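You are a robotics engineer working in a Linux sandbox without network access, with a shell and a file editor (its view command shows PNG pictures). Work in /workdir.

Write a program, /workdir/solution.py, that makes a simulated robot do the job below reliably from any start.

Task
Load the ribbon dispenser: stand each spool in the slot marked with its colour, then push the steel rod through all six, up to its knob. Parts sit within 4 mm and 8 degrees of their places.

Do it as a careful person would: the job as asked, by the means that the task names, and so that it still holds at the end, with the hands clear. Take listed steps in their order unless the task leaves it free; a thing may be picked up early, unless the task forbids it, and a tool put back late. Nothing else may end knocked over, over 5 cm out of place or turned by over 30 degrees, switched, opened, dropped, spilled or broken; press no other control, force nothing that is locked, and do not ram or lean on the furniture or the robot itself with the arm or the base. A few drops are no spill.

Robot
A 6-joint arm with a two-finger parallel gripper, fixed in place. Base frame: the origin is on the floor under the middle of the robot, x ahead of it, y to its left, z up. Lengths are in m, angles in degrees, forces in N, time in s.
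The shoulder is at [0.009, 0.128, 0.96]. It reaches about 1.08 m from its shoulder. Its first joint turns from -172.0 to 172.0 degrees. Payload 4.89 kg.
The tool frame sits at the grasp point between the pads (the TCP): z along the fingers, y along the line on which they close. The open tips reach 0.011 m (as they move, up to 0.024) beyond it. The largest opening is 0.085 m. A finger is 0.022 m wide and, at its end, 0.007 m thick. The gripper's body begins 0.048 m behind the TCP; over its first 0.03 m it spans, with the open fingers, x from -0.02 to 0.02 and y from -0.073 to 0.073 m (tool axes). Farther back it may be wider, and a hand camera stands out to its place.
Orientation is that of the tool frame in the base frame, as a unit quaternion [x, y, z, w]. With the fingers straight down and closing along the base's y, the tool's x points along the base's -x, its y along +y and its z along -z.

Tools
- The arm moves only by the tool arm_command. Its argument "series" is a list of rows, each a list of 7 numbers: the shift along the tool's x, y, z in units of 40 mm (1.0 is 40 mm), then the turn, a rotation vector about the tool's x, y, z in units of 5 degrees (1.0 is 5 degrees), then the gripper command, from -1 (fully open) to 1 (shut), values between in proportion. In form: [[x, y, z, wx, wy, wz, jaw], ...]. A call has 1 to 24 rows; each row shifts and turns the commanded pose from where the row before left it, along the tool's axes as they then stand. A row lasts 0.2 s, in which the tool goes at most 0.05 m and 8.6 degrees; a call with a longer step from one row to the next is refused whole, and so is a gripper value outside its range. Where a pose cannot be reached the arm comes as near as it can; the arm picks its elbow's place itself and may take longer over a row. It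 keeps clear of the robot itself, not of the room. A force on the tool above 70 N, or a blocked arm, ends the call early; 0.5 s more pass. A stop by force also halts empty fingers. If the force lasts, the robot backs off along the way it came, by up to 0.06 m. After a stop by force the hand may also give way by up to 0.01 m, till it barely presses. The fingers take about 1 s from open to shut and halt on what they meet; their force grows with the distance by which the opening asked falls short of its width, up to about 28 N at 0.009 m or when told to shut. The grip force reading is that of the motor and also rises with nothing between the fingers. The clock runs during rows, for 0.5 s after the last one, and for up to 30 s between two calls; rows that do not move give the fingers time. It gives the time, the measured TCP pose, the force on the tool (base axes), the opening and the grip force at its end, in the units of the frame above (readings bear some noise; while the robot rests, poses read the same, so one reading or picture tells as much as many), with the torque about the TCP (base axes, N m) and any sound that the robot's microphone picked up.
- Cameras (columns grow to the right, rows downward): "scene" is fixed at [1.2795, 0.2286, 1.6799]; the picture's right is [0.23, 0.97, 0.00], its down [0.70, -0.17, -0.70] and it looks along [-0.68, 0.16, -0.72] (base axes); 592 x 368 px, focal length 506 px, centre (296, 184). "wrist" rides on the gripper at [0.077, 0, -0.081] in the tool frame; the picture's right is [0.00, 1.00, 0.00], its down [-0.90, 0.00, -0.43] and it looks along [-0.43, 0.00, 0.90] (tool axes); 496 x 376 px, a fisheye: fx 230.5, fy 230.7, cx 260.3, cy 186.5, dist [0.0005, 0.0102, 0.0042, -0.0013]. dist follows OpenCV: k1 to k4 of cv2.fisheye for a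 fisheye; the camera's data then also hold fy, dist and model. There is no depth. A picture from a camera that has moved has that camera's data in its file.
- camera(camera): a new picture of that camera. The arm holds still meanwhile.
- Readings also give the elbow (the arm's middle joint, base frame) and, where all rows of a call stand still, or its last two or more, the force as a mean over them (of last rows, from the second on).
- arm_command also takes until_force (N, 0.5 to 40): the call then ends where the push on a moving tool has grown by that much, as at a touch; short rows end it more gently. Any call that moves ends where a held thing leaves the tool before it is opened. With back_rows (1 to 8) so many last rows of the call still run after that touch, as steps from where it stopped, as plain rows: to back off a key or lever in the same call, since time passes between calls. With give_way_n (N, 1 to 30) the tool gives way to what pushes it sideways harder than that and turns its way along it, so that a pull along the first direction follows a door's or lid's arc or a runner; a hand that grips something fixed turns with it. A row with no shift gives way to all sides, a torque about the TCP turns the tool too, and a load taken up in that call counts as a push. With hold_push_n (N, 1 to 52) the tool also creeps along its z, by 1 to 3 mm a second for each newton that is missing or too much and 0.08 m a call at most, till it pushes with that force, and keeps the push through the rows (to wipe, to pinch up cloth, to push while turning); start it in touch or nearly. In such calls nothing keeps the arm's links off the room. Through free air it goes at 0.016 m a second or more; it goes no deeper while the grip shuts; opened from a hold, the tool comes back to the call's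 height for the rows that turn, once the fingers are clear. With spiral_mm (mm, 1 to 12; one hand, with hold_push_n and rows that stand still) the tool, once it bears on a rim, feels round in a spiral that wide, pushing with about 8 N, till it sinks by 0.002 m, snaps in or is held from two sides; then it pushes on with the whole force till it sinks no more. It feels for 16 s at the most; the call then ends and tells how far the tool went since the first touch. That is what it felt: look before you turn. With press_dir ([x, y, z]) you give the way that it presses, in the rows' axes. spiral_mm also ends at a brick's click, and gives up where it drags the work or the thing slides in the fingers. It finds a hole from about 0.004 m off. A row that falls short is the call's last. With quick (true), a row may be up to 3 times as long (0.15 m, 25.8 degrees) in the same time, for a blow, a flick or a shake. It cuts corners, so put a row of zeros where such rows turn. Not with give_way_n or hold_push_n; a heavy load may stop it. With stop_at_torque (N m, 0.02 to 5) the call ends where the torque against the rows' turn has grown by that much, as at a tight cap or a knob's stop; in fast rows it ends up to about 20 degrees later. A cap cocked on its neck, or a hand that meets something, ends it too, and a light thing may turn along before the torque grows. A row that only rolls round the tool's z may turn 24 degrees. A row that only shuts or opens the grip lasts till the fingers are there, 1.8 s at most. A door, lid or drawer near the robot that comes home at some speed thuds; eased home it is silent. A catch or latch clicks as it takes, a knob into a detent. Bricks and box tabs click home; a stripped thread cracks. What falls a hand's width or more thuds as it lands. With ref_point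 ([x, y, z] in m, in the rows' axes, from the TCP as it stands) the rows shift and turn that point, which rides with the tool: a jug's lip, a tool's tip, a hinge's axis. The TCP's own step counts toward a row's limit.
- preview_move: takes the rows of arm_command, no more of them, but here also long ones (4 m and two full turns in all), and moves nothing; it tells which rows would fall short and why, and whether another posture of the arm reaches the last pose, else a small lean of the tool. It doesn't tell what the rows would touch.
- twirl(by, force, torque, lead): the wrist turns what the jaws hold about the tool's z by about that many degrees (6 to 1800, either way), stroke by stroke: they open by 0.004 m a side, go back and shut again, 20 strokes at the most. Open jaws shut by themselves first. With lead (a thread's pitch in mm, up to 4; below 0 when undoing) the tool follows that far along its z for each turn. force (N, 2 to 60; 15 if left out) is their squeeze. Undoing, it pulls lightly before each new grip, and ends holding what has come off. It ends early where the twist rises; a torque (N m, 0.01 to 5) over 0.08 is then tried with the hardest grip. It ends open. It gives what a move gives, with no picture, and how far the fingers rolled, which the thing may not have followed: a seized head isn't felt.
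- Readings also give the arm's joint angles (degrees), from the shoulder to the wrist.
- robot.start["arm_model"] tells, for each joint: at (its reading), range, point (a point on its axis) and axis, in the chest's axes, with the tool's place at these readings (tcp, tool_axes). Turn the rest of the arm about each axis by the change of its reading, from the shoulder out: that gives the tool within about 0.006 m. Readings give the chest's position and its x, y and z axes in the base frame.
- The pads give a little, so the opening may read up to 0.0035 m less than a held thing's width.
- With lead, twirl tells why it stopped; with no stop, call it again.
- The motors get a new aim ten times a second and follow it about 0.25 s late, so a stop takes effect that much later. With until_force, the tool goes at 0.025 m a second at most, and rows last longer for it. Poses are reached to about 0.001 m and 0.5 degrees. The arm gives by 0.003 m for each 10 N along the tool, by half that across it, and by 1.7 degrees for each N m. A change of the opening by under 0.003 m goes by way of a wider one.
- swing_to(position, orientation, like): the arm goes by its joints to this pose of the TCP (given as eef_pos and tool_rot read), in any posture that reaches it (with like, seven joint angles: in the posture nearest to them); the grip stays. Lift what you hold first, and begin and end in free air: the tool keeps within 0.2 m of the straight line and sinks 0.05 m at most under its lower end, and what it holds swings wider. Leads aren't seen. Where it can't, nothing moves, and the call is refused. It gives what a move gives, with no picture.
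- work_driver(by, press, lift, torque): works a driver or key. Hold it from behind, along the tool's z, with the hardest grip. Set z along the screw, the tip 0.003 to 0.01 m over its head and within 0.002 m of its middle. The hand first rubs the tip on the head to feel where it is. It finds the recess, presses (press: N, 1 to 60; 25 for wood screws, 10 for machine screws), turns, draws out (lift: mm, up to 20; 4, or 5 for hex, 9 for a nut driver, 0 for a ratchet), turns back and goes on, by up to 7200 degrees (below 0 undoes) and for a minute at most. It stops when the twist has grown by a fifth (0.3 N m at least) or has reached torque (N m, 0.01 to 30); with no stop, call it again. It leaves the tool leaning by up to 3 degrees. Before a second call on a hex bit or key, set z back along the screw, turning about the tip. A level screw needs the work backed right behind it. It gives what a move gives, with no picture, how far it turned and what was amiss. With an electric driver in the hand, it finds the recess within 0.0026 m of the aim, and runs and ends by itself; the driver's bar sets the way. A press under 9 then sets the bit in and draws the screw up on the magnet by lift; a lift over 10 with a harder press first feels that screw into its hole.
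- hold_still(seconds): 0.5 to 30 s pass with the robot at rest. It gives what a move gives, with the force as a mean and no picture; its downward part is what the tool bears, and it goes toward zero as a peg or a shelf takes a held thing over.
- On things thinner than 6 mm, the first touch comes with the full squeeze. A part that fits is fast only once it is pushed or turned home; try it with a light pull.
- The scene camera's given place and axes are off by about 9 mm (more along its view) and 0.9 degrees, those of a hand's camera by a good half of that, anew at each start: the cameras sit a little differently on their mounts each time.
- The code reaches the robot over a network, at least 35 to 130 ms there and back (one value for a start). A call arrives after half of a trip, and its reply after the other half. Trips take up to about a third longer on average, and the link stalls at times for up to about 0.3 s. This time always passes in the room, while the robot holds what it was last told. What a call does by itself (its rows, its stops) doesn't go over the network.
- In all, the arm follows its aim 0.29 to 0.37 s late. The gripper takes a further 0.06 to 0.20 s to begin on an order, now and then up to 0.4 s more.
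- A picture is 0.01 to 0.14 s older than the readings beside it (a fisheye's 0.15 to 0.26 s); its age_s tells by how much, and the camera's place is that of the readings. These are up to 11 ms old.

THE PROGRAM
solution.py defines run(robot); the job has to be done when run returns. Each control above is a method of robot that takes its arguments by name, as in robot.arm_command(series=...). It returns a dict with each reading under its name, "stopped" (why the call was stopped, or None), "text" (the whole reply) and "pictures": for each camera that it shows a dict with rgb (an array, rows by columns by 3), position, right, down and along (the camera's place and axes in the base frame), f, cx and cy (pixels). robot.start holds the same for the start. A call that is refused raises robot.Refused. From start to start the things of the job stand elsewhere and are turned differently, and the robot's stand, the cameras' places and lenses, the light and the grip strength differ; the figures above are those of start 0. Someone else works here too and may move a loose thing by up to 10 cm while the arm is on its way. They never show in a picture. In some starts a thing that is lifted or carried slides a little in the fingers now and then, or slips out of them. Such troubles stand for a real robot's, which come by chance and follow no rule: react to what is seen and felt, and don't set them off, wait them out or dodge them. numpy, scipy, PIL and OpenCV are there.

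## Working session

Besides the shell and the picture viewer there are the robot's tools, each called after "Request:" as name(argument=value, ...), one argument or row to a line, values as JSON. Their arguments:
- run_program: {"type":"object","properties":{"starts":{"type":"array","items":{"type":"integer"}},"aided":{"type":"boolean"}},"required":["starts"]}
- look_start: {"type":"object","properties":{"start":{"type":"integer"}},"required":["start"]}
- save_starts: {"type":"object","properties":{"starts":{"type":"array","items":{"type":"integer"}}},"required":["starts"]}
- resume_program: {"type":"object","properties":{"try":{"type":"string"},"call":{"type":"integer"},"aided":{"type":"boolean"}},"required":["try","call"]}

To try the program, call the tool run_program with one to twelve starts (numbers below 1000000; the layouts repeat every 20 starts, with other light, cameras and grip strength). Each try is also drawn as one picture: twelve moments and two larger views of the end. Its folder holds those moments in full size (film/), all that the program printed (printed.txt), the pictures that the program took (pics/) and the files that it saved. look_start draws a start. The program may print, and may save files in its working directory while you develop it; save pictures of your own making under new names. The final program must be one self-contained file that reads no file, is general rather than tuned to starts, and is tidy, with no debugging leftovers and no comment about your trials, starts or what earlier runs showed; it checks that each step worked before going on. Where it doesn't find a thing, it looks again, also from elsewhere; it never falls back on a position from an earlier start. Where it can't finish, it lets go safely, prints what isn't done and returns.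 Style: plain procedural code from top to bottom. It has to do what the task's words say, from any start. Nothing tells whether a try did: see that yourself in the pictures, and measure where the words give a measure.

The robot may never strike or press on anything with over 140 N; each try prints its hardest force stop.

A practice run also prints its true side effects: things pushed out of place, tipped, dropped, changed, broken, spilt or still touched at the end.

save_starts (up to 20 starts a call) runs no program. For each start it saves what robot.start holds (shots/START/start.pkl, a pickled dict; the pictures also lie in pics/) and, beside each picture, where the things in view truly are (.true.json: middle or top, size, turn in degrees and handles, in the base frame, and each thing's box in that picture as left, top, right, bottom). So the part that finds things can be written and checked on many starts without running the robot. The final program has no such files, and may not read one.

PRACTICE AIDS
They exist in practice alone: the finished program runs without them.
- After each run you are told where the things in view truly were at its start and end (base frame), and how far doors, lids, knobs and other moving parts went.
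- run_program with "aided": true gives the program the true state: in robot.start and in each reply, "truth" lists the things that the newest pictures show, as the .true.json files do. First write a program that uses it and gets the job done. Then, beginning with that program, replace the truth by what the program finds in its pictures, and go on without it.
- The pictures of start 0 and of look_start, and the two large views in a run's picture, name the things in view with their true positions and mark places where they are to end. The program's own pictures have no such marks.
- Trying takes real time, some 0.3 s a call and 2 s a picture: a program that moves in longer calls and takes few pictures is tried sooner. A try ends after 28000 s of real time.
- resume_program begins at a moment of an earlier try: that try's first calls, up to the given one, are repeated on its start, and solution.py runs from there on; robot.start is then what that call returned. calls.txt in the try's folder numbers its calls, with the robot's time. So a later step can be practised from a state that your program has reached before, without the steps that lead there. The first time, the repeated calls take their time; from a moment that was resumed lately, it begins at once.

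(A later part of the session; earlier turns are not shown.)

```bash
cd /workdir && sed -n 1,420p solution.py
```

```text
"""Load the ribbon dispenser: six spools into their marked slots, then the rod through them.

Things are located by fitting simple solid models to the wrist camera's pictures.
A pose is (origin, axes); the x axis of each thing runs along the rod's direction.
"""
import cv2
import numpy as np
from scipy.optimize import least_squares, linear_sum_assignment
from scipy.spatial import KDTree
from scipy.spatial.transform import Rotation

UP = np.array([0.0, 0.0, 1.0])
COLOURS = ("red", "gold", "green", "pink", "blue", "white")

# Hue, tolerance of the hue, least and greatest saturation.
TINTS = {
    "red": (357, 16, 0.55, 2.0), "gold": (44.5, 10, 0.45, 2.0), "green": (135, 26, 0.38, 2.0),
    "pink": (342, 20, 0.20, 0.58), "blue": (228, 20, 0.40, 2.0), "wood": (25.5, 11, 0.28, 2.0),
    "table": (186, 30, 0.115, 0.45),
}
TABLE_RGB = np.array([0.845, 1.06, 1.095], np.float32)

# Sizes of the things, in m. The table's height is measured anew along with the camera's mount.
NOMINAL_TABLE_HEIGHT = 0.705
SLOT_PITCH = 0.026
PLATE_X = 0.0895
PLATE_WIDTH = 0.068
AXIS_HEIGHT = 0.041
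SPOOL_RADIUS = 0.027
SPOOL_HALF_WIDTH = 0.010
HOLDER_AXIS_HEIGHT = 0.031
ROD_REACH = 0.188
ROD_RADIUS = 0.004
KNOB_REACH = 0.013
KNOB_WIDTH = 0.0195
ROD_IN_REST = (np.array([0.090, 0.0, 0.020]), np.eye(3))

# How far beyond the TCP the things are held, and the TCP's height over the table on its ways.
SPOOL_DEPTH = 0.009
ROD_DEPTH = 0.014
CARRY_HEIGHT = 0.115

# Grips on a spool: the hand's tilt toward its axis, the offset along the axis, and the cost of that grip.
SPOOL_GRIPS = ((0, 0, 0), (20, 0, 2), (-20, 0, 2), (38, 0, 2), (38, -0.005, 2.25), (-38, 0, 2.5), (-38, 0.005, 2.75),
               (65, -0.005, 3), (76, -0.004, 4))
# The hand's leans toward the rod's tip; each lets the arm reach a little farther.
ROD_LEANS = (0, 12, 24)

# The openings with which the fingers come to a thing and leave it.
SPOOL_OPENING = 0.069
FACE_OPENING = 0.033
ROD_OPENING = 0.029
SHAFT_OPENING = 0.016

# The least soundness of a fit at which a thing counts as seen.
SOUND = {"dispenser": 0.38, "holder": 0.3, "rest": 0.4, "rod": 0.35}
# The least share of its edges that a loose thing must show.
LEAST_SUPPORT = 0.62
STANDS = ("dispenser", "holder", "rest")

# The arm: upper arm and forearm together, then the offsets of the wrist and the length of the hand.
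ARM_LENGTH = 0.817
WRIST_OFFSETS = (0.134, 0.100)
HAND_LENGTH = 0.242

# The wrist camera's nominal mount in the tool frame.
CAMERA_PLACE = np.array([0.077, 0.0, -0.0815])
CAMERA_AXES = np.array([[0, 1, 0], [-0.9026, 0, -0.4305], [-0.4305, 0, 0.9026]]).T

state = {}


class Unfinished(Exception):
    """The job cannot be carried on."""


# ---------------------------------------------------------------- geometry

def turn(axis, degrees):
    return Rotation.from_euler(axis, degrees, degrees=True).as_matrix()


def unit(v):
    return v / (np.linalg.norm(v, axis=-1, keepdims=True) + 1e-12)


def ramp(value, low, high):
    return np.clip((value - low) / (high - low), 0, 1)


def wrap(degrees, middle, period):
    return (degrees - middle + period / 2) % period - period / 2 + middle


def heading(pose):
    return np.degrees(np.arctan2(pose[1][1, 0], pose[1][0, 0]))


def slope(pose):
    return np.degrees(np.arcsin(np.clip(pose[1][2, 0], -1, 1)))


def upright(direction):
    """The axes with x along this direction and y level."""
    side = unit(np.cross(UP, direction))
    return np.c_[direction, side, np.cross(direction, side)]


def point(pose, x, y, z):
    return pose[0] + pose[1] @ np.array([x, y, z], float)


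def shifted(pose, x, y, z):
    return point(pose, x, y, z), pose[1]


def turned(pose, axis, degrees):
    return pose[0], pose[1] @ turn(axis, degrees)


def raised(pose, height):
    return pose[0] + height * UP, pose[1]


def compose(outer, inner):
    return outer[0] + outer[1] @ inner[0], outer[1] @ inner[1]


def relative(outer, pose):
    return outer[1].T @ (pose[0] - outer[0]), outer[1].T @ pose[1]


def nudged(pose, change):
    """The pose shifted (m) and turned (degrees) along its own axes."""
    return compose(pose, (change[:3], Rotation.from_rotvec(change[3:6], degrees=True).as_matrix()))


def difference(pose, other):
    """The change that nudges the pose onto the other."""
    shift, axes = relative(pose, other)
    return np.r_[shift, Rotation.from_matrix(axes).as_rotvec(degrees=True)]


# ---------------------------------------------------------------- solid models

def box(tint, centre, half):
    return {"round": False, "tint": tint, "pose": (np.array(centre, float), np.eye(3)), "half": np.array(half)}


def cylinder(tint, x, half_length, radius):
    return {**box(tint, (x, 0, 0), (half_length, radius, radius)), "round": True}


def placed(solids, pose, tint=None):
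    return [{**s, "pose": compose(pose, s["pose"]), "tint": tint or s["tint"]} for s in solids]


def slot_x(slot):
    return (slot - 2.5) * SLOT_PITCH


def dispenser_model(labels=()):
    """Origin on the table; the labels lie on the -y side, the entry hole at the +x end."""
    solids = [box("wood", (side * (PLATE_X - 0.0043), 0, 0.028), (0.0043, 0.034, 0.028)) for side in (-1, 1)]
    solids.append(box("wood", (0, 0, 0.0128), (0.081, 0.0339, 0.0128)))
    solids.append(box("white" if labels else "label", (0, -0.0303, 0.0129), (0.0782, 0.0037, 0.0129)))
    for slot, colour in enumerate(labels):
        if colour != "white":
            solids.append(box(colour, (slot_x(slot), -0.0302, 0.0259), (0.0111, 0.0032, 0.0001)))
            solids.append(box(colour, (slot_x(slot), -0.0341, 0.016), (0.0111, 0.0001, 0.006)))
    return solids


def spool_model(colour):
    solids = [cylinder("white", side * 0.0093, 0.0007, SPOOL_RADIUS) for side in (-1, 1)]
    solids += [cylinder(colour, 0, 0.0086, 0.0255), cylinder("bore", 0, 0.01015, 0.007)]
    if colour == "white":
        return solids + [cylinder("white face", side * 0.01, 0.00005, SPOOL_RADIUS) for side in (-1, 1)]
    return solids + [cylinder(colour, 0, 0.01005, 0.0237), cylinder("white", 0, 0.0101, 0.0112)]


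def holder_model():
    return [box("grey", (0, 0, 0.0075), (0.080, 0.034, 0.0075))]


def rest_model():
    posts = [box("wood", (x, y, 0.011), (0.006, 0.0047, 0.011)) for x in (-0.053, 0.053) for y in (-0.0092, 0.0092)]
    return [box("wood", (0, 0, 0.004), (0.060, 0.014, 0.004))] + posts


def spool_hull():
    return [cylinder("hidden", 0, SPOOL_HALF_WIDTH + 0.002, SPOOL_RADIUS + 0.001)]


def knob_model():
    return [cylinder("black", -0.002, 0.010, 0.0098), cylinder("black", 0.009, 0.001, 0.006)]


def rod_model():
    """Origin where the knob is gripped; the tip points along -x."""
    return [cylinder("grey", -0.097, 0.085, ROD_RADIUS), cylinder("grey", -0.185, 0.003, 0.0022)] + knob_model()


def tip_reach(gap):
    """How far the finger tips stand beyond the TCP at this opening."""
    return np.interp(gap, (0, 0.02, 0.04, 0.054, 0.07, 0.085), (0.024, 0.0235, 0.0215, 0.0185, 0.0155, 0.011))


def hand_model(gap):
    tip = tip_reach(gap)
    solids = [box("hidden", (0, 0, -0.063), (0.02, 0.073, 0.015))]
    for side in (-1, 1):
        solids.append(box("hidden", (0, side * (gap / 2 + 0.004), tip - 0.019), (0.012, 0.005, 0.02)))
        solids.append(box("hidden", (0, side * (gap / 2 + 0.015), tip - 0.055), (0.018, 0.022, 0.02)))
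    return solids


def cast(origin, rays, solids):
    """For each ray, the distance to the first solid and that solid's tint."""
    nearest = np.full(len(rays), np.inf)
    index = np.full(len(rays), len(solids))
    for i, solid in enumerate(solids):
        centre, axes = solid["pose"]
        o, d, half = (origin - centre) @ axes, rays @ axes + 1e-12, solid["half"]
        a, b = (-half - o) / d, (half - o) / d
        enter, leave = np.minimum(a, b).max(1), np.maximum(a, b).min(1)
        if solid["round"]:
            square = d[:, 1] ** 2 + d[:, 2] ** 2
            middle = -(d[:, 1:] @ o[1:]) / square
            span = np.sqrt(np.maximum(middle ** 2 - (o[1:] @ o[1:] - half[1] ** 2) / square, 0))
            enter, leave = np.maximum(enter, middle - span), np.minimum(leave, middle + span)
        hit = (enter < leave) & (enter > 0) & (enter < nearest)
        nearest[hit], index[hit] = enter[hit], i
    return nearest, np.array([s["tint"] for s in solids] + ["table"])[index]


def distances(points, solids):
    """For each point, about how far it is from the nearest solid; below 0 inside one."""
    nearest = np.full(len(points), np.inf)
    for solid in solids:
        local = np.abs((points - solid["pose"][0]) @ solid["pose"][1])
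        if solid["round"]:
            local[:, 1] = np.hypot(local[:, 1], local[:, 2])
        nearest = np.minimum(nearest, (local - solid["half"]).max(1))
    return nearest


def outline(solid, eye, spacing):
    """Points and tangents along a solid's edges and its contour as seen from the eye."""
    centre, axes = solid["pose"]
    half = solid["half"]
    points, tangents, lines = [], [], []
    if solid["round"]:
        angle = np.linspace(0, 2 * np.pi, max(8, int(2 * np.pi * half[1] / spacing)), endpoint=False)
        for side in (-1, 1):
            points.append(np.c_[np.full_like(angle, side), np.cos(angle), np.sin(angle)] * half)
            tangents.append(np.c_[0 * angle, -np.sin(angle), np.cos(angle)])
            o = (eye - centre) @ axes
            graze = np.arctan2(o[2], o[1]) + side * np.arccos(min(1, half[1] / (np.hypot(o[1], o[2]) + 1e-9)))
            lines.append((0, np.array([0, np.cos(graze), np.sin(graze)])))
    else:
        lines = [(k, np.roll([0, a, b], k)) for k in range(3) for a in (-1, 1) for b in (-1, 1) if half[k] > 0.001]
    for k, middle in lines:
        count = max(2, int(2 * half[k] / spacing))
        along = (np.arange(count) + 0.5) / count * 2 - 1
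        points.append((middle + along[:, None] * np.eye(3)[k]) * half)
        tangents.append(np.tile(np.eye(3)[k], (count, 1)))
    return centre + np.vstack(points) @ axes.T, np.vstack(tangents) @ axes.T


# ---------------------------------------------------------------- pictures

def balanced(rgb):
    """The picture without the colour casts of camera and lamps, as told by the table: the greenest pale surface."""
    shares = (rgb + 1) / (rgb.mean(-1, keepdims=True) + 1)
    pale = (rgb.mean(-1) > 35) & (rgb.max(-1) < 250) & (np.abs(shares - TABLE_RGB) < (0.22, 0.12, 0.22)).all(-1)
    if pale.sum() < 5000:
        return rgb
    table = pale & (np.abs(shares[..., 1] - np.percentile(shares[pale, 1], 90)) < 0.03)
    sums = np.dstack([shares * table[..., None], table])
    sums = cv2.blur(cv2.blur(sums, (61, 61)), (61, 61)) + 0.05 * sums.mean((0, 1)) + 1e-6
    return rgb * TABLE_RGB * sums[..., 3:] / sums[..., :3]


def tint_maps(rgb):
    """For each tint, how well each pixel matches it, from 0 to 1."""
    hue, saturation, value = cv2.split(cv2.cvtColor((rgb + 3) / 258, cv2.COLOR_RGB2HSV))
    maps = {}
    for name, (middle, width, least, most) in TINTS.items():
        maps[name] = (ramp(np.abs(wrap(hue - middle, 0, 360)), 1.25 * width, 0.75 * width)
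                      * ramp(saturation, 0.75 * least, 1.25 * least) * ramp(saturation, most + 0.08, most - 0.08))
    weight = cv2.blur(maps["table"], (121, 121)) + 0.01
    overall = (value * maps["table"]).sum() / (maps["table"].sum() + 1)
    shade = value * weight / (cv2.blur(value * maps["table"], (121, 121)) + 0.01 * overall + 1e-6)
    grey = ramp(saturation, 0.30, 0.18) * (1 - maps["table"])
    maps["black"] = ramp(shade, 0.55, 0.3) * ramp(saturation, 0.45, 0.3)
    maps["white"] = maps["white face"] = grey * ramp(shade, 0.45, 1.0)
    maps["grey"] = grey * ramp(shade, 0.2, 0.4)
    maps["table"] = maps["table"] * ramp(shade, 0.2, 0.4)
    maps["label"] = np.minimum(sum(maps[colour] for colour in COLOURS if colour != "white"), 1)
    maps["bore"] = 0 * grey
    return {name: image.astype(np.float32) for name, image in maps.items()}


def make_view(picture, reading):
    axes = np.array([picture["right"], picture["down"], picture["along"]]).T @ CAMERA_AXES.T
    rgb = balanced(cv2.GaussianBlur(picture["rgb"].astype(np.float32), (0, 0), 0.7))
    light = cv2.GaussianBlur(100 * (picture["rgb"].astype(np.float32) / 100) ** 2.2, (0, 0), 0.7)
    return {"rgb": rgb, "light": light, "maps": tint_maps(rgb), "gap": reading["finger_gap"],
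            "tool": (np.array(reading["eef_pos"]), Rotation.from_matrix(axes).as_matrix()),
            "focal": np.array([picture["f"], picture["fy"]]),
            "centre": np.array([picture["cx"], picture["cy"]]), "dist": np.array(picture["dist"])}


def camera_pose(view, mount=None):
    return compose(view["tool"], nudged((CAMERA_PLACE, CAMERA_AXES), state["mount"] if mount is None else mount))


def project(view, points, mount=None):
    eye, axes = camera_pose(view, mount)
    local = (points - eye) @ axes
    radius = np.hypot(local[..., 0], local[..., 1]) + 1e-12
    angle = np.minimum(np.arctan2(radius, local[..., 2]), 1.6)
    bent = angle * np.polyval([*view["dist"][::-1], 1], angle ** 2)
    return view["centre"] + view["focal"] * local[..., :2] * (bent / radius)[..., None]


def in_frame(view, pixels):
    size = np.array(view["rgb"].shape[1::-1])
    inside = ((pixels > 2) & (pixels < size - 3)).all(-1)
    return inside & (np.linalg.norm((pixels - view["centre"]) / view["focal"], axis=-1) < 1.08)


def sample(image, pixels):
    """The image's values at a two-dimensional array of pixels."""
    return cv2.remap(image, pixels.astype(np.float32), None, cv2.INTER_LINEAR)


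def visible(view, points, others=()):
    eye = camera_pose(view)[0]
    depth, _ = cast(eye, unit(points - eye), placed(hand_model(view["gap"]), view["tool"]) + list(others))
    return in_frame(view, project(view, points)) & (depth > np.linalg.norm(points - eye, axis=1) - 0.001)


def borders(view, solids, others, offsets, spacing=4):
    """Where the view should show one tint next to another, so many pixels to either side of an edge.

    Gives the points on the edges, the steps to one side, and the tints on that side and the other.
    """
    eye = camera_pose(view)[0]
    pixel = np.linalg.norm(solids[0]["pose"][0] - eye) / view["focal"][0]
    points, tangents = map(np.vstack, zip(*[outline(s, eye, spacing * pixel) for s in solids]))
    keep = visible(view, points, solids + list(others))
    points, tangents = points[keep], tangents[keep]
    step = unit(np.cross(tangents, points - eye)) * np.linalg.norm(points - eye, axis=1)[:, None] / view["focal"][0]
    points, step = np.tile(points, (len(offsets), 1)), np.vstack([step * offset for offset in offsets])
    scene = solids + list(others) + placed(hand_model(view["gap"]), view["tool"])
    left, right = (cast(eye, unit(points + side * step - eye), scene)[1] for side in (1, -1))
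    keep = (left != right) & (left != "hidden") & (right != "hidden")
    keep &= in_frame(view, project(view, points + step)) & in_frame(view, project(view, points - step))
    return points[keep], step[keep], left[keep], right[keep]


def contrast(view, at_left, at_right, left, right):
    """How well pairs of pixels (one row for each border) show the expected tints, up to 1."""
    a, b = sample(view["rgb"], at_left), sample(view["rgb"], at_right)
    result = 0.25 * ramp(np.abs(a - b).sum(-1) / ((a + b).sum(-1) + 40), 0.01, 0.12)
    for tint in set(left) | set(right):
        sign = (left == tint).astype(float) - (right == tint)
        rows = sign != 0
        image = view["maps"][tint]
        result[rows] += 0.375 * sign[rows, None] * (sample(image, at_left[rows]) - sample(image, at_right[rows]))
    return result


def rate(views, model, pose, others=(), changes=np.zeros((1, 6)), offsets=(1.5, 3)):
    """How well the model fits the views after each of these changes of its pose."""
    turns = Rotation.from_rotvec(changes[:, 3:], degrees=True).as_matrix()
    turns = pose[1] @ turns @ pose[1].T
    shifts = pose[0] + changes[:, :3] @ pose[1].T
    total, count = np.zeros(len(changes)), 10
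    for view in views:
        found = borders(view, placed(model, pose), others, offsets)
        points, step, left, right = (part[::1 + len(found[0]) // 400] for part in found)
        if len(points):
            sides = [project(view, np.tensordot(points + side * step - pose[0], turns, (1, 2)) + shifts)
                     for side in (1, -1)]
            total += contrast(view, *sides, left, right).sum(0)
            count += len(points)
    return total / count


def search(views, model, pose, spread, others=()):
    """The best fitting pose within about this spread (m and degrees along the pose's axes), and its rating."""
    random = np.random.default_rng(0)
    for scale, count, offsets in ((1, 600, (3, 7)), (0.5, 300, (2, 5)), (0.25, 200, (1.5, 3)), (0.12, 200, (1.5, 3))):
        changes = random.uniform(-1, 1, (count, 6)) * spread * scale
        changes[0] = 0
        ratings = rate(views, model, pose, others, changes, offsets)
        pose = nudged(pose, changes[ratings.argmax()])
    return pose, ratings.max()


def match_edges(view, solids, others, reach):
    """Pairs the model's edges with edges in the picture: points, their pixels, and the edges' normals."""
    points, step, left, right = borders(view, solids, others, (0.4,), spacing=3)
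    if not len(points):
        return np.zeros((0, 3)), np.zeros((0, 2)), np.zeros((0, 2))
    pixels = project(view, points)
    normals = unit(project(view, points + step) - pixels)
    across = np.arange(-reach, reach + 0.01, 0.125)
    line, n = pixels[:, None] + across[:, None] * normals[:, None], normals[:, None]
    rise = sum(sample(view["light"], line + k * n) - sample(view["light"], line - k * n) for k in (0.3, 0.6, 0.9))
    rise = np.linalg.norm(rise, axis=-1)
    merit = rise * contrast(view, line + 1.2 * n, line - 1.2 * n, left, right)
    merit[:, 1:-1] *= (rise[:, 1:-1] >= rise[:, :-2]) & (rise[:, 1:-1] >= rise[:, 2:])
    merit[:, [0, -1]] = 0
    keep = merit.max(1) > 0.5
    return points[keep], line[np.arange(len(line)), merit.argmax(1)][keep], normals[keep]
```

```bash
cd /workdir && sed -n 420,900p solution.py
```

```text
def refine(views, model, pose, spread, others=(), reaches=(3, 2, 2)):
    """The pose that lays the model's edges on those in the views; spread says how far it may be off."""
    spread, amount = np.array(spread), np.zeros(6)
    for reach in reaches:
        current = nudged(pose, amount * spread)
        matches = [match_edges(view, placed(model, current), others, reach) for view in views]

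        def errors(x):
            origin, axes = nudged(pose, x * spread)
            return np.concatenate([0.4 * x] + [
                ((project(view, (points - current[0]) @ current[1] @ axes.T + origin) - pixels) * normals).sum(1)
                for view, (points, pixels, normals) in zip(views, matches)])

        amount = least_squares(errors, amount, loss="cauchy", f_scale=reach / 4, max_nfev=25).x
    return nudged(pose, amount * spread)


def fit_mount(views, model, poses):
    """Fits the camera's mount and one pose of the model to views that each have a pose of their own."""
    spread = np.array([0.02, 0.02, 0.02, 0, 0, 10, 0.008, 0.008, 0.008, 1, 1, 1])
    pose, amount = poses[0], np.r_[np.zeros(6), state["mount"] / spread[6:]]
    for reach in (3, 3, 2, 2):
        matches = [match_edges(view, placed(model, own), (), reach) for view, own in zip(views, poses)]

        def errors(x):
            origin, axes = nudged(pose, x[:6] * spread[:6])
            return np.concatenate([0.4 * x] + [
                ((project(view, (points - own[0]) @ own[1] @ axes.T + origin, x[6:] * spread[6:]) - pixels)
                 * normals).sum(1) for view, own, (points, pixels, normals) in zip(views, poses, matches)])

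        fit = least_squares(errors, amount, loss="soft_l1" if reach > 2 else "cauchy", f_scale=0.5, max_nfev=40)
        amount = fit.x
        state["mount"] = amount[6:] * spread[6:]
        poses = [nudged(pose, amount[:6] * spread[:6])] * len(views)
    return poses[0], np.median(np.abs(fit.fun))


def soundness(views, model, pose, others=()):
    """The poorer of the ratings of the model's lengthwise and crosswise edges."""
    sums, counts = np.zeros(2), np.full(2, 4)
    for view in views:
        points, step, left, right = borders(view, placed(model, pose), others, (1.5, 3))
        if len(points):
            values = contrast(view, *(project(view, points + s * step)[:, None] for s in (1, -1)), left, right)
            crosswise = (np.abs(unit(step) @ pose[1][:, 0]) > 0.4).astype(int)
            sums += np.bincount(crosswise, values[:, 0], 2)
            counts += np.bincount(crosswise, minlength=2)
    return (sums / counts).min()


def support(view, model, pose, others=()):
    """The share of the model's edges along which the view has an edge too, whatever its tints."""
    points, step, _, _ = borders(view, placed(model, pose), others, (1,), spacing=3)
    if not len(points):
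        return 0.0
    pixels, image = project(view, points), np.log(view["rgb"] + 10)
    normals = unit(project(view, points + step) - pixels)[:, None]
    line = pixels[:, None] + np.linspace(-1, 1, 5)[:, None] * normals
    across, along = (np.linalg.norm(sample(image, line + way) - sample(image, line - way), axis=-1)
                     for way in (normals, normals[..., ::-1] * (1, -1)))
    return (ramp(across, 0.04, 0.12) * ramp(across / (along + 1e-4), 2, 4)).max(1).sum() / (len(points) + 10)


def coverage(views, model, pose, tint, others=()):
    """How much of the model's surface of this tint shows that tint; small if little of it is in sight."""
    solids = placed(model, pose)
    body = next(solid for solid in solids if solid["tint"] == tint and solid["half"][0] > 0.005)
    points = body["pose"][0] + np.random.default_rng(2).uniform(-0.8, 0.8, (200, 3)) * body["half"] @ pose[1].T
    total, count = 0, 15
    for view in views:
        eye = camera_pose(view)[0]
        depth, tints = cast(eye, unit(points - eye), solids)
        tinted = np.char.startswith(tints, tint)
        surface = eye + unit(points - eye)[tinted] * depth[tinted, None]
        surface = surface[visible(view, surface, others)]
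        if len(surface):
            total += sample(view["maps"][tint], project(view, surface)[None]).sum()
            count += len(surface)
    return total / count


def level_grid(view, height, cell):
    """A grid of places at this height around the camera, their pixels, and which of them are in sight."""
    line = np.arange(-0.55, 0.55, cell)
    eye = camera_pose(view)[0]
    grid = np.stack(np.broadcast_arrays(eye[0] + line[:, None], eye[1] + line, height), -1)
    return grid, project(view, grid), visible(view, grid.reshape(-1, 3)).reshape(grid.shape[:2])


def patches(view, tints, height, size, count):
    """The places at this height where the view shows the clearest patches of these tints and about this size."""
    cell = 0.004
    grid, pixels, seen = level_grid(view, height, cell)
    shown = sum(sample(view["maps"][tint], pixels) for tint in tints) * seen
    disc = cv2.getStructuringElement(cv2.MORPH_ELLIPSE, (int(1.6 * size / cell) | 1,) * 2)
    wide = cv2.morphologyEx(cv2.dilate(shown, np.ones((3, 3))), cv2.MORPH_OPEN, disc)
    blurs = [cv2.GaussianBlur(np.maximum(shown - wide, 0), (0, 0), k * size / cell) for k in (0.4, 1.0)]
    on_table = ramp(cv2.blur(sample(view["maps"]["table"], pixels), (55, 55)), 0.05, 0.2)
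    strength = (blurs[0] - 0.8 * blurs[1]) * on_table
    peaks = (strength == cv2.dilate(strength, np.ones((7, 7)))) & (strength > 0.015)
    return grid[peaks][np.argsort(-strength[peaks])][:count]


def bars(view, height, count):
    """The poses at this height where the view shows the clearest grey bars of about the rod's width and length."""
    cell = 0.002
    grid, pixels, seen = level_grid(view, height, cell)
    plan = np.dstack([sample(np.log(view["rgb"] + 10), pixels), sample(view["maps"]["grey"], pixels) * seen])
    middle, found, distinct = grid.mean((0, 1)), [], []
    for yaw in range(0, 180, 2):
        places = middle + (grid - middle) @ turn("z", yaw).T
        image = sample(plan, (places - grid[0, 0])[..., 1::-1] / cell)
        ridge = ((image - np.roll(image, 2, 1)) * (image - np.roll(image, -2, 1)))[..., :3].sum(-1)
        shown = cv2.dilate(ramp(ridge, 0.002, 0.02) * image[..., 3], np.ones((1, 2)))
        strength = cv2.blur(shown, (1, 81)) - 0.8 * cv2.blur(shown, (3, 181))
        found.append((strength.max(), places.reshape(-1, 3)[strength.argmax()], turn("z", yaw)))
    for _, place, axes in sorted(found, key=lambda entry: -entry[0]):
        if all(np.linalg.norm((place - other[0]) @ axes / (0.06, 0.008, 1)) > 1 for other in distinct):
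            distinct.append((place, axes))
    return distinct[:count]


def best_fit(views, model, guesses, spread, others=()):
    """Tries the model around each guess; gives the best pose and its soundness."""
    changes = np.random.default_rng(1).uniform(-1, 1, (150, 6)) * spread
    changes[0] = 0
    rough = []
    for guess in guesses:
        ratings = rate(views, model, guess, others, changes, (2, 5))
        rough.append((ratings.max(), nudged(guess, changes[ratings.argmax()])))
    rough.sort(key=lambda entry: -entry[0])
    fits = [search(views, model, pose, 0.7 * np.array(spread), others) for _, pose in rough[:5]]
    if not fits:
        return None, 0.0
    pose = max(fits, key=lambda fit: fit[1])[0]
    return pose, soundness(views, model, pose, others)


def read_colours(view, pose, y, z):
    """The colours at six slots' places on a thing, and how clearly the faintest one but white shows."""
    votes = np.zeros((6, len(COLOURS)))
    for slot in range(6):
        points = np.array([point(pose, slot_x(slot) + x, y + dy, z)
                           for x in np.linspace(-0.005, 0.005, 5) for dy in (-0.001, 0.001)])
        pixels, seen = project(view, points)[None], visible(view, points)
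        votes[slot] = [np.mean(sample(view["maps"][colour], pixels)[0] * seen) for colour in COLOURS]
    order = linear_sum_assignment(-votes)[1]
    return [COLOURS[i] for i in order], min(votes[slot, i] for slot, i in enumerate(order) if COLOURS[i] != "white")


# ---------------------------------------------------------------- the arm

def hand_axes(yaw, pitch=0.0):
    """Fingers down. The camera sits on the side opposite the yaw; a pitch above 0 leans the tips its way."""
    return turn("z", yaw) @ np.diag([-1.0, 1.0, -1.0]) @ turn("y", pitch)


def tool_pose():
    reading = state["reading"]
    return np.array(reading["eef_pos"]), Rotation.from_quat(reading["tool_rot"]).as_matrix()


def middle_yaw(position):
    """The hand's yaw at this place when the last joint is at the middle of its range."""
    return np.degrees(np.arctan2(position[1], position[0])) - 10


def hand_yaw(pose):
    return wrap(np.degrees(np.arctan2(-pose[1][0, 1], pose[1][1, 1])), middle_yaw(pose[0]), 360)


def lean_of(hand):
    return np.degrees(np.arccos(np.clip(-hand[1][2, 2], -1, 1)))


def slack(hand):
    """How much farther the arm could stretch with the hand at this pose."""
    wrist = point(hand, 0, 0, -HAND_LENGTH) - state["base"]
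    bearing = np.arctan2(wrist[1], wrist[0]) - np.arcsin(min(1, WRIST_OFFSETS[0] / np.linalg.norm(wrist[:2])))
    side = turn("z", np.degrees(bearing))[:, 1]
    forearm_end = wrist - WRIST_OFFSETS[0] * side - WRIST_OFFSETS[1] * unit(np.cross(hand[1][:, 2], side))
    return ARM_LENGTH - np.linalg.norm(forearm_end)


def at_height(position, height):
    return np.array([position[0], position[1], state["table"] + height])


def command(robot, steps, **options):
    """Runs steps (m and degrees) and keeps track of the commanded pose, about which the readings scatter."""
    jaw = float(np.clip(1 - 2 * state["opening"] / 0.085, -1, 1))
    rows = [[*map(float, step[:3] / 0.04), *map(float, step[3:] / 5), jaw] for step in steps]
    state["reading"] = robot.arm_command(series=rows, **options)
    stopped = state["reading"]["stopped"]
    for step in steps:
        state["aim"] = nudged(state["aim"], step)
    miss = difference(state["aim"], tool_pose())
    if stopped or np.linalg.norm(miss[:3]) > 0.004 or np.linalg.norm(miss[3:]) > 2:
        state.update(aim=tool_pose(), moves=1)
    elif np.any(steps):
        state["moves"] = min(state["moves"] + 1, 12)
        state["aim"] = nudged(state["aim"], miss / state["moves"])
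    return stopped


def set_opening(robot, opening):
    state["opening"] = opening
    command(robot, np.zeros((1, 6)))
    return state["reading"]["finger_gap"]


def move(robot, target, speed=0.18, **options):
    """Moves in a straight line and tells whether the move ran to its end."""
    start = state["aim"]
    shift, swing = target[0] - start[0], hand_yaw(target) - hand_yaw(start)
    lean = Rotation.from_matrix((turn("z", swing) @ start[1]).T @ target[1]).as_rotvec(degrees=True)
    count = max(1, np.linalg.norm(shift) / (0.2 * speed), np.hypot(swing, np.linalg.norm(lean)) / 7.5)
    shares = np.ones(int(np.ceil(count))) if options else np.r_[0.4, np.ones(int(count)), 0.5, 0.2, 0.07]
    steps, last = [], start
    for part in np.cumsum(shares) / shares.sum():
        pose = (start[0] + part * shift,
                turn("z", part * swing) @ start[1] @ Rotation.from_rotvec(part * lean, degrees=True).as_matrix())
        steps.append(difference(last, pose))
        last = pose
    steps += [np.zeros(6)] * 2
    stopped = any(command(robot, steps[first:first + 24], **options) for first in range(0, len(steps), 24))
    return not stopped and np.linalg.norm(tool_pose()[0] - target[0]) < 0.01


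def rise(robot, height=CARRY_HEIGHT, speed=0.12):
    position, axes = state["aim"]
    return position[2] > state["table"] + height - 0.003 or move(robot, (at_height(position, height), axes), speed)


def travel(robot, target, speed=0.18):
    """Goes up and then across to this pose, or to the place over it at carrying height."""
    place = at_height(target[0], max(target[0][2] - state["table"], CARRY_HEIGHT))
    if not rise(robot):
        return False
    start = state["aim"]
    # A hand that leans far swings out of the arm's reach, so it is turned while upright.
    if max(lean_of(start), lean_of(target)) > 35:
        for yaw in (hand_yaw(start), hand_yaw(target)):
            move(robot, (min(start[0], place, key=np.linalg.norm), hand_axes(yaw)), speed)
            if state["reading"]["stopped"]:
                return False
    return move(robot, (place, target[1]), speed)


def way_out(hand):
    """The way up that keeps to the plane between the fingers."""
    return unit(UP - hand[1][2, 1] * hand[1][:, 1])


def lower(robot, target, force=5, way=UP):
    """Comes down this way on a pose, by feel; tells how far short of it the hand ended."""
    drop = max(0.04, state["table"] + CARRY_HEIGHT - target[0][2])
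    if travel(robot, (target[0] + drop * way / way[2], target[1]), 0.12):
        move(robot, target, 0.022, until_force=force)
    return np.linalg.norm(tool_pose()[0] - target[0])


def release(robot, opening):
    """Opens the fingers and draws them off what was between them."""
    set_opening(robot, opening)
    position, axes = shifted(state["aim"], -0.004, 0, 0)
    move(robot, (position + 0.022 * way_out(state["aim"]), axes), 0.04)


def look(robot):
    return make_view(robot.camera(camera="wrist")["pictures"]["wrist"], state["reading"])


def look_at(robot, place, yaw, pitch, distance):
    """A view of a place from this distance, or from as near to there as the arm gets with ease."""
    axes = hand_axes(yaw, pitch)
    position = place - axes @ (CAMERA_PLACE + distance * CAMERA_AXES[:, 2])
    position[2] = max(position[2], state["table"] + CARRY_HEIGHT)
    position[:2] *= max(1, 0.36 / np.linalg.norm(position[:2]))
    while slack((position, axes)) < 0.02:
        position[:2] *= 0.99
    if not (travel(robot, (position, axes)) or travel(robot, (position, axes))) and state["reading"]["stopped"]:
        raise Unfinished("the arm was stopped on its way to a viewpoint")
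    return look(robot)


def hand_for(pose):
    """The hand's pose that brings the held thing to this pose."""
    return compose(pose, relative(state["held"], (np.zeros(3), np.eye(3))))


def held_pose():
    return compose(tool_pose(), state["held"])


def holds(*widths):
    """Whether the fingers were shut on a thing of one of these widths and still have it."""
    return (state["opening"] == 0 and state["width"] in widths
            and abs(state["reading"]["finger_gap"] - state["width"]) < 0.004)


def grip(robot, hand, thing, opening, width):
    """Lowers the hand and shuts it on a thing, which the fingers centre; tells whether they hold it."""
    state.update(opening=opening, width=width)
    if lower(robot, hand, 5, way_out(hand)) < 0.006:
        set_opening(robot, 0)
        offset, axes = relative(tool_pose(), thing)
        state["held"] = offset * (1, 0, 1), axes
    if not holds(width):
        state["failed grips"].append(hand)
        release(robot, opening)
    return holds(width)


# ---------------------------------------------------------------- finding the things

def seat_pose(colour):
    return shifted(state["dispenser"], slot_x(state["labels"].index(colour)), 0, AXIS_HEIGHT)


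def holder_place(x):
    return np.array([x, 0, HOLDER_AXIS_HEIGHT]), np.eye(3)


def stocked_holder(stock):
    return holder_model() + [s for colour, x in stock for s in placed(spool_model(colour), holder_place(x))]


def stand_model(name):
    """The model of the dispenser, the spools' holder or the rod's rest, with what is known to be on it."""
    if name == "dispenser":
        return dispenser_model(state["labels"]) + [
            s for colour in state["loaded"]
            for s in placed(spool_model(colour), relative(state["dispenser"], seat_pose(colour)))]
    if name == "holder":
        return stocked_holder(state["stock"].items() if "stock" in state else [("label", slot_x(i)) for i in range(6)])
    return rest_model() + (placed(rod_model(), ROD_IN_REST) if state["rod at rest"] else [])


def scenery():
    """The solids of all three stands where they were last seen."""
    return [solid for name in STANDS for solid in placed(stand_model(name), state[name])]


def overviews(robot, middle):
    """Views from high over this place, then from around it."""
    for dx, dy, yaw in ((0, 0, 90), (0.12, 0.08, 60), (-0.12, 0.08, 110), (0, -0.12, 90), (0.3, 0, 0), (0, 0.2, 90)):
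        yield look_at(robot, at_height(middle + (dx, dy, 0), 0), yaw, 15, 0.38)


def landmarks(name):
    """The patches that give a stand away: their tints, size, height and possible places along the stand."""
    if name == "dispenser":
        return [(("wood", "label"), 0.09, 0.03, (-0.03, 0, 0.03))]
    if name == "rest":
        return [(("wood",), 0.05, 0.015, (-0.03, 0, 0.03)), (("black",), 0.025, 0.02, (0.088,))]
    if "stock" not in state:
        return [(("blue",), 0.035, 0.05, [slot_x(slot) for slot in range(3)])]
    return [((colour,), 0.035, 0.05, (x,)) for colour, x in state["stock"].items()][:3]


def spot_stand(view, name):
    """The rough pose of a stand if this view shows it."""
    guesses = [(at_height(place - x * turn("z", yaw)[:, 0], 0), turn("z", yaw))
               for tints, size, height, offsets in landmarks(name)
               for place in patches(view, tints, state["table"] + height, size, 6 if "wood" in tints else 3)
               for x in offsets for yaw in range(0, 360, 20)]
    guesses = [guess for guess in guesses
               if visible(view, np.array([point(guess, x, 0, 0.02) for x in (-0.04, 0, 0.04)])).all()]
    pose, sound = best_fit([view], stand_model(name), guesses, (0.016, 0.016, state["doubt"], 0, 0, 11))
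    return pose if sound > SOUND[name] else None


def find_stand(robot, name, middle):
    for view in overviews(robot, middle):
        pose = spot_stand(view, name)
        if pose is not None:
            state[name] = pose
            return
    raise Unfinished(f"the {name} was not found")


def follow_stand(view, name, others=()):
    """Updates a stand's pose from a close view; tells whether it is still about where it was."""
    model = stand_model(name)
    pose = at_height(state[name][0], 0), state[name][1]
    pose, _ = search([view], model, pose, (0.014, 0.014, 0, 0, 0, 6), others)
    pose = refine([view], model, pose, (0.003, 0.003, 0, 0, 0, 2), others)
    if soundness([view], model, pose, others) < SOUND[name]:
        return False
    change = difference(state[name], pose)
    slight = np.linalg.norm(change[:3]) < 0.002 and abs(change[5]) < 1
    state[name] = nudged(state[name], 0.35 * change) if slight else pose
    return True


def inspect_stand(robot, name, swing=0):
    """Looks closely at a stand, after searching for it if it is not where it was."""
    for yaw in (swing, swing, 45, 90 - swing):
        pose = state[name]
        view = look_at(robot, at_height(pose[0], 0.03), wrap(heading(pose), 20, 180) + yaw, 15, 0.21)
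        if follow_stand(view, name):
            return view
        find_stand(robot, name, pose[0])
    raise Unfinished(f"the {name} could not be made out")


def work_area(robot):
    """The middle of the part of the table that the scene camera shows within the arm's reach."""
    scene = robot.start["pictures"]["scene"]
    table = tint_maps(balanced(cv2.GaussianBlur(scene["rgb"].astype(np.float32), (0, 0), 1)))["table"]
    rows, columns = np.indices(table.shape).reshape(2, -1, 1)
    rays = (columns - scene["cx"]) * scene["right"] + (rows - scene["cy"]) * scene["down"]
    rays = rays / scene["f"] + scene["along"]
    places = scene["position"] + rays * (state["table"] - scene["position"][2]) / np.minimum(rays[:, 2:], -0.01)
    near = np.linalg.norm(places - state["base"], axis=1) < 0.95
    return np.average(places, 0, (table.ravel() + 0.001) * near + 1e-9)


def survey(robot):
    """Finds the three stands: first any of them, then the others from there."""
    for view in overviews(robot, work_area(robot)):
        state.update({name: spot_stand(view, name) for name in STANDS})
        found = [state[name][0] for name in STANDS if state[name]]
        if found:
            break
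    else:
        raise Unfinished("the things of the job were not found")
    for name in STANDS:
        if not state[name]:
            find_stand(robot, name, np.mean(found, axis=0))


def study_dispenser(robot):
    """Reads the labels and measures the dispenser's pose, the table's height and the camera's mount."""
    middle, yaw = at_height(state["dispenser"][0], 0.03), wrap(heading(state["dispenser"]), 20, 180)
    views = [look_at(robot, middle, yaw + 90, 25, 0.19)]
    guesses = [nudged(state["dispenser"], np.array([0, 0, 0, 0, 0, flip])) for flip in (0, 180)]
    pose, _ = best_fit(views, dispenser_model(), guesses, (0.02, 0.02, 0.015, 0, 0, 6))
    pose = refine(views, dispenser_model(), pose, (0.01, 0.01, 0.01, 0, 0, 5))
    labels, clearness = read_colours(views[0], pose, -0.030, 0.026)
    if clearness < 0.3:
        return False
    model = dispenser_model(labels)
    views += [look_at(robot, point(pose, x, y, 0.03), yaw + swing, pitch, 0.18) for x, y, swing, pitch in (
        (0, 0, 150, 0), (0.09, 0, 90, -12), (-0.09, 0, 90, 5), (0, 0, 0, 25), (0, 0.08, -30, 0), (0, -0.08, 0, 0))]
    fits = [search([view], model, pose, (0.018, 0.018, 0.008, 0, 0, 3)) for view in views]
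    if min(rating for _, rating in fits) < 0.45:
        return False
    poses = [refine([view], model, fit[0], (0.01, 0.01, 0.01, 0, 0, 3)) for view, fit in zip(views, fits)]
    pose, scatter = fit_mount(views, model, poses)
    if scatter > 0.8 or min(soundness([view], model, pose) for view in views) < SOUND["dispenser"]:
        state["mount"] = np.zeros(6)
        return False
    state.update(dispenser=pose, labels=labels, table=pose[0][2], doubt=0)
    return True


def study_holder(robot):
    """Reads which spool stands where in the holder."""
    view = inspect_stand(robot, "holder")
    colours, clearness = read_colours(view, state["holder"], 0, HOLDER_AXIS_HEIGHT + 0.0255)
    if clearness < 0.3:
        return False
    state["stock"] = {colour: slot_x(slot) for slot, colour in enumerate(colours)}
    return True


def lookalikes(name, view, pose):
    """Poses of the rod or a spool at various heights and attitudes that the view would show where it shows this one."""
    ray = unit(pose[0] - camera_pose(view)[0])
    if name == "rod":
        level = unit(pose[1][:, 0] - ray * pose[1][2, 0] / ray[2])
        attitudes = [upright(unit(level + dip * ray)) for dip in (-0.35, 0, 0.45)]
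    else:
        attitudes = [turn("z", yaw) @ turn("y", tilt) for tilt, yaws in
                     ((90, [0]), (0, range(0, 180, 30)), (45, range(0, 360, 45))) for yaw in yaws]
    return [(pose[0] + ray * (state["table"] + height - pose[0][2]) / ray[2], axes)
            for height in (0.012, 0.03, 0.05, 0.07) for axes in [pose[1]] + attitudes]
```

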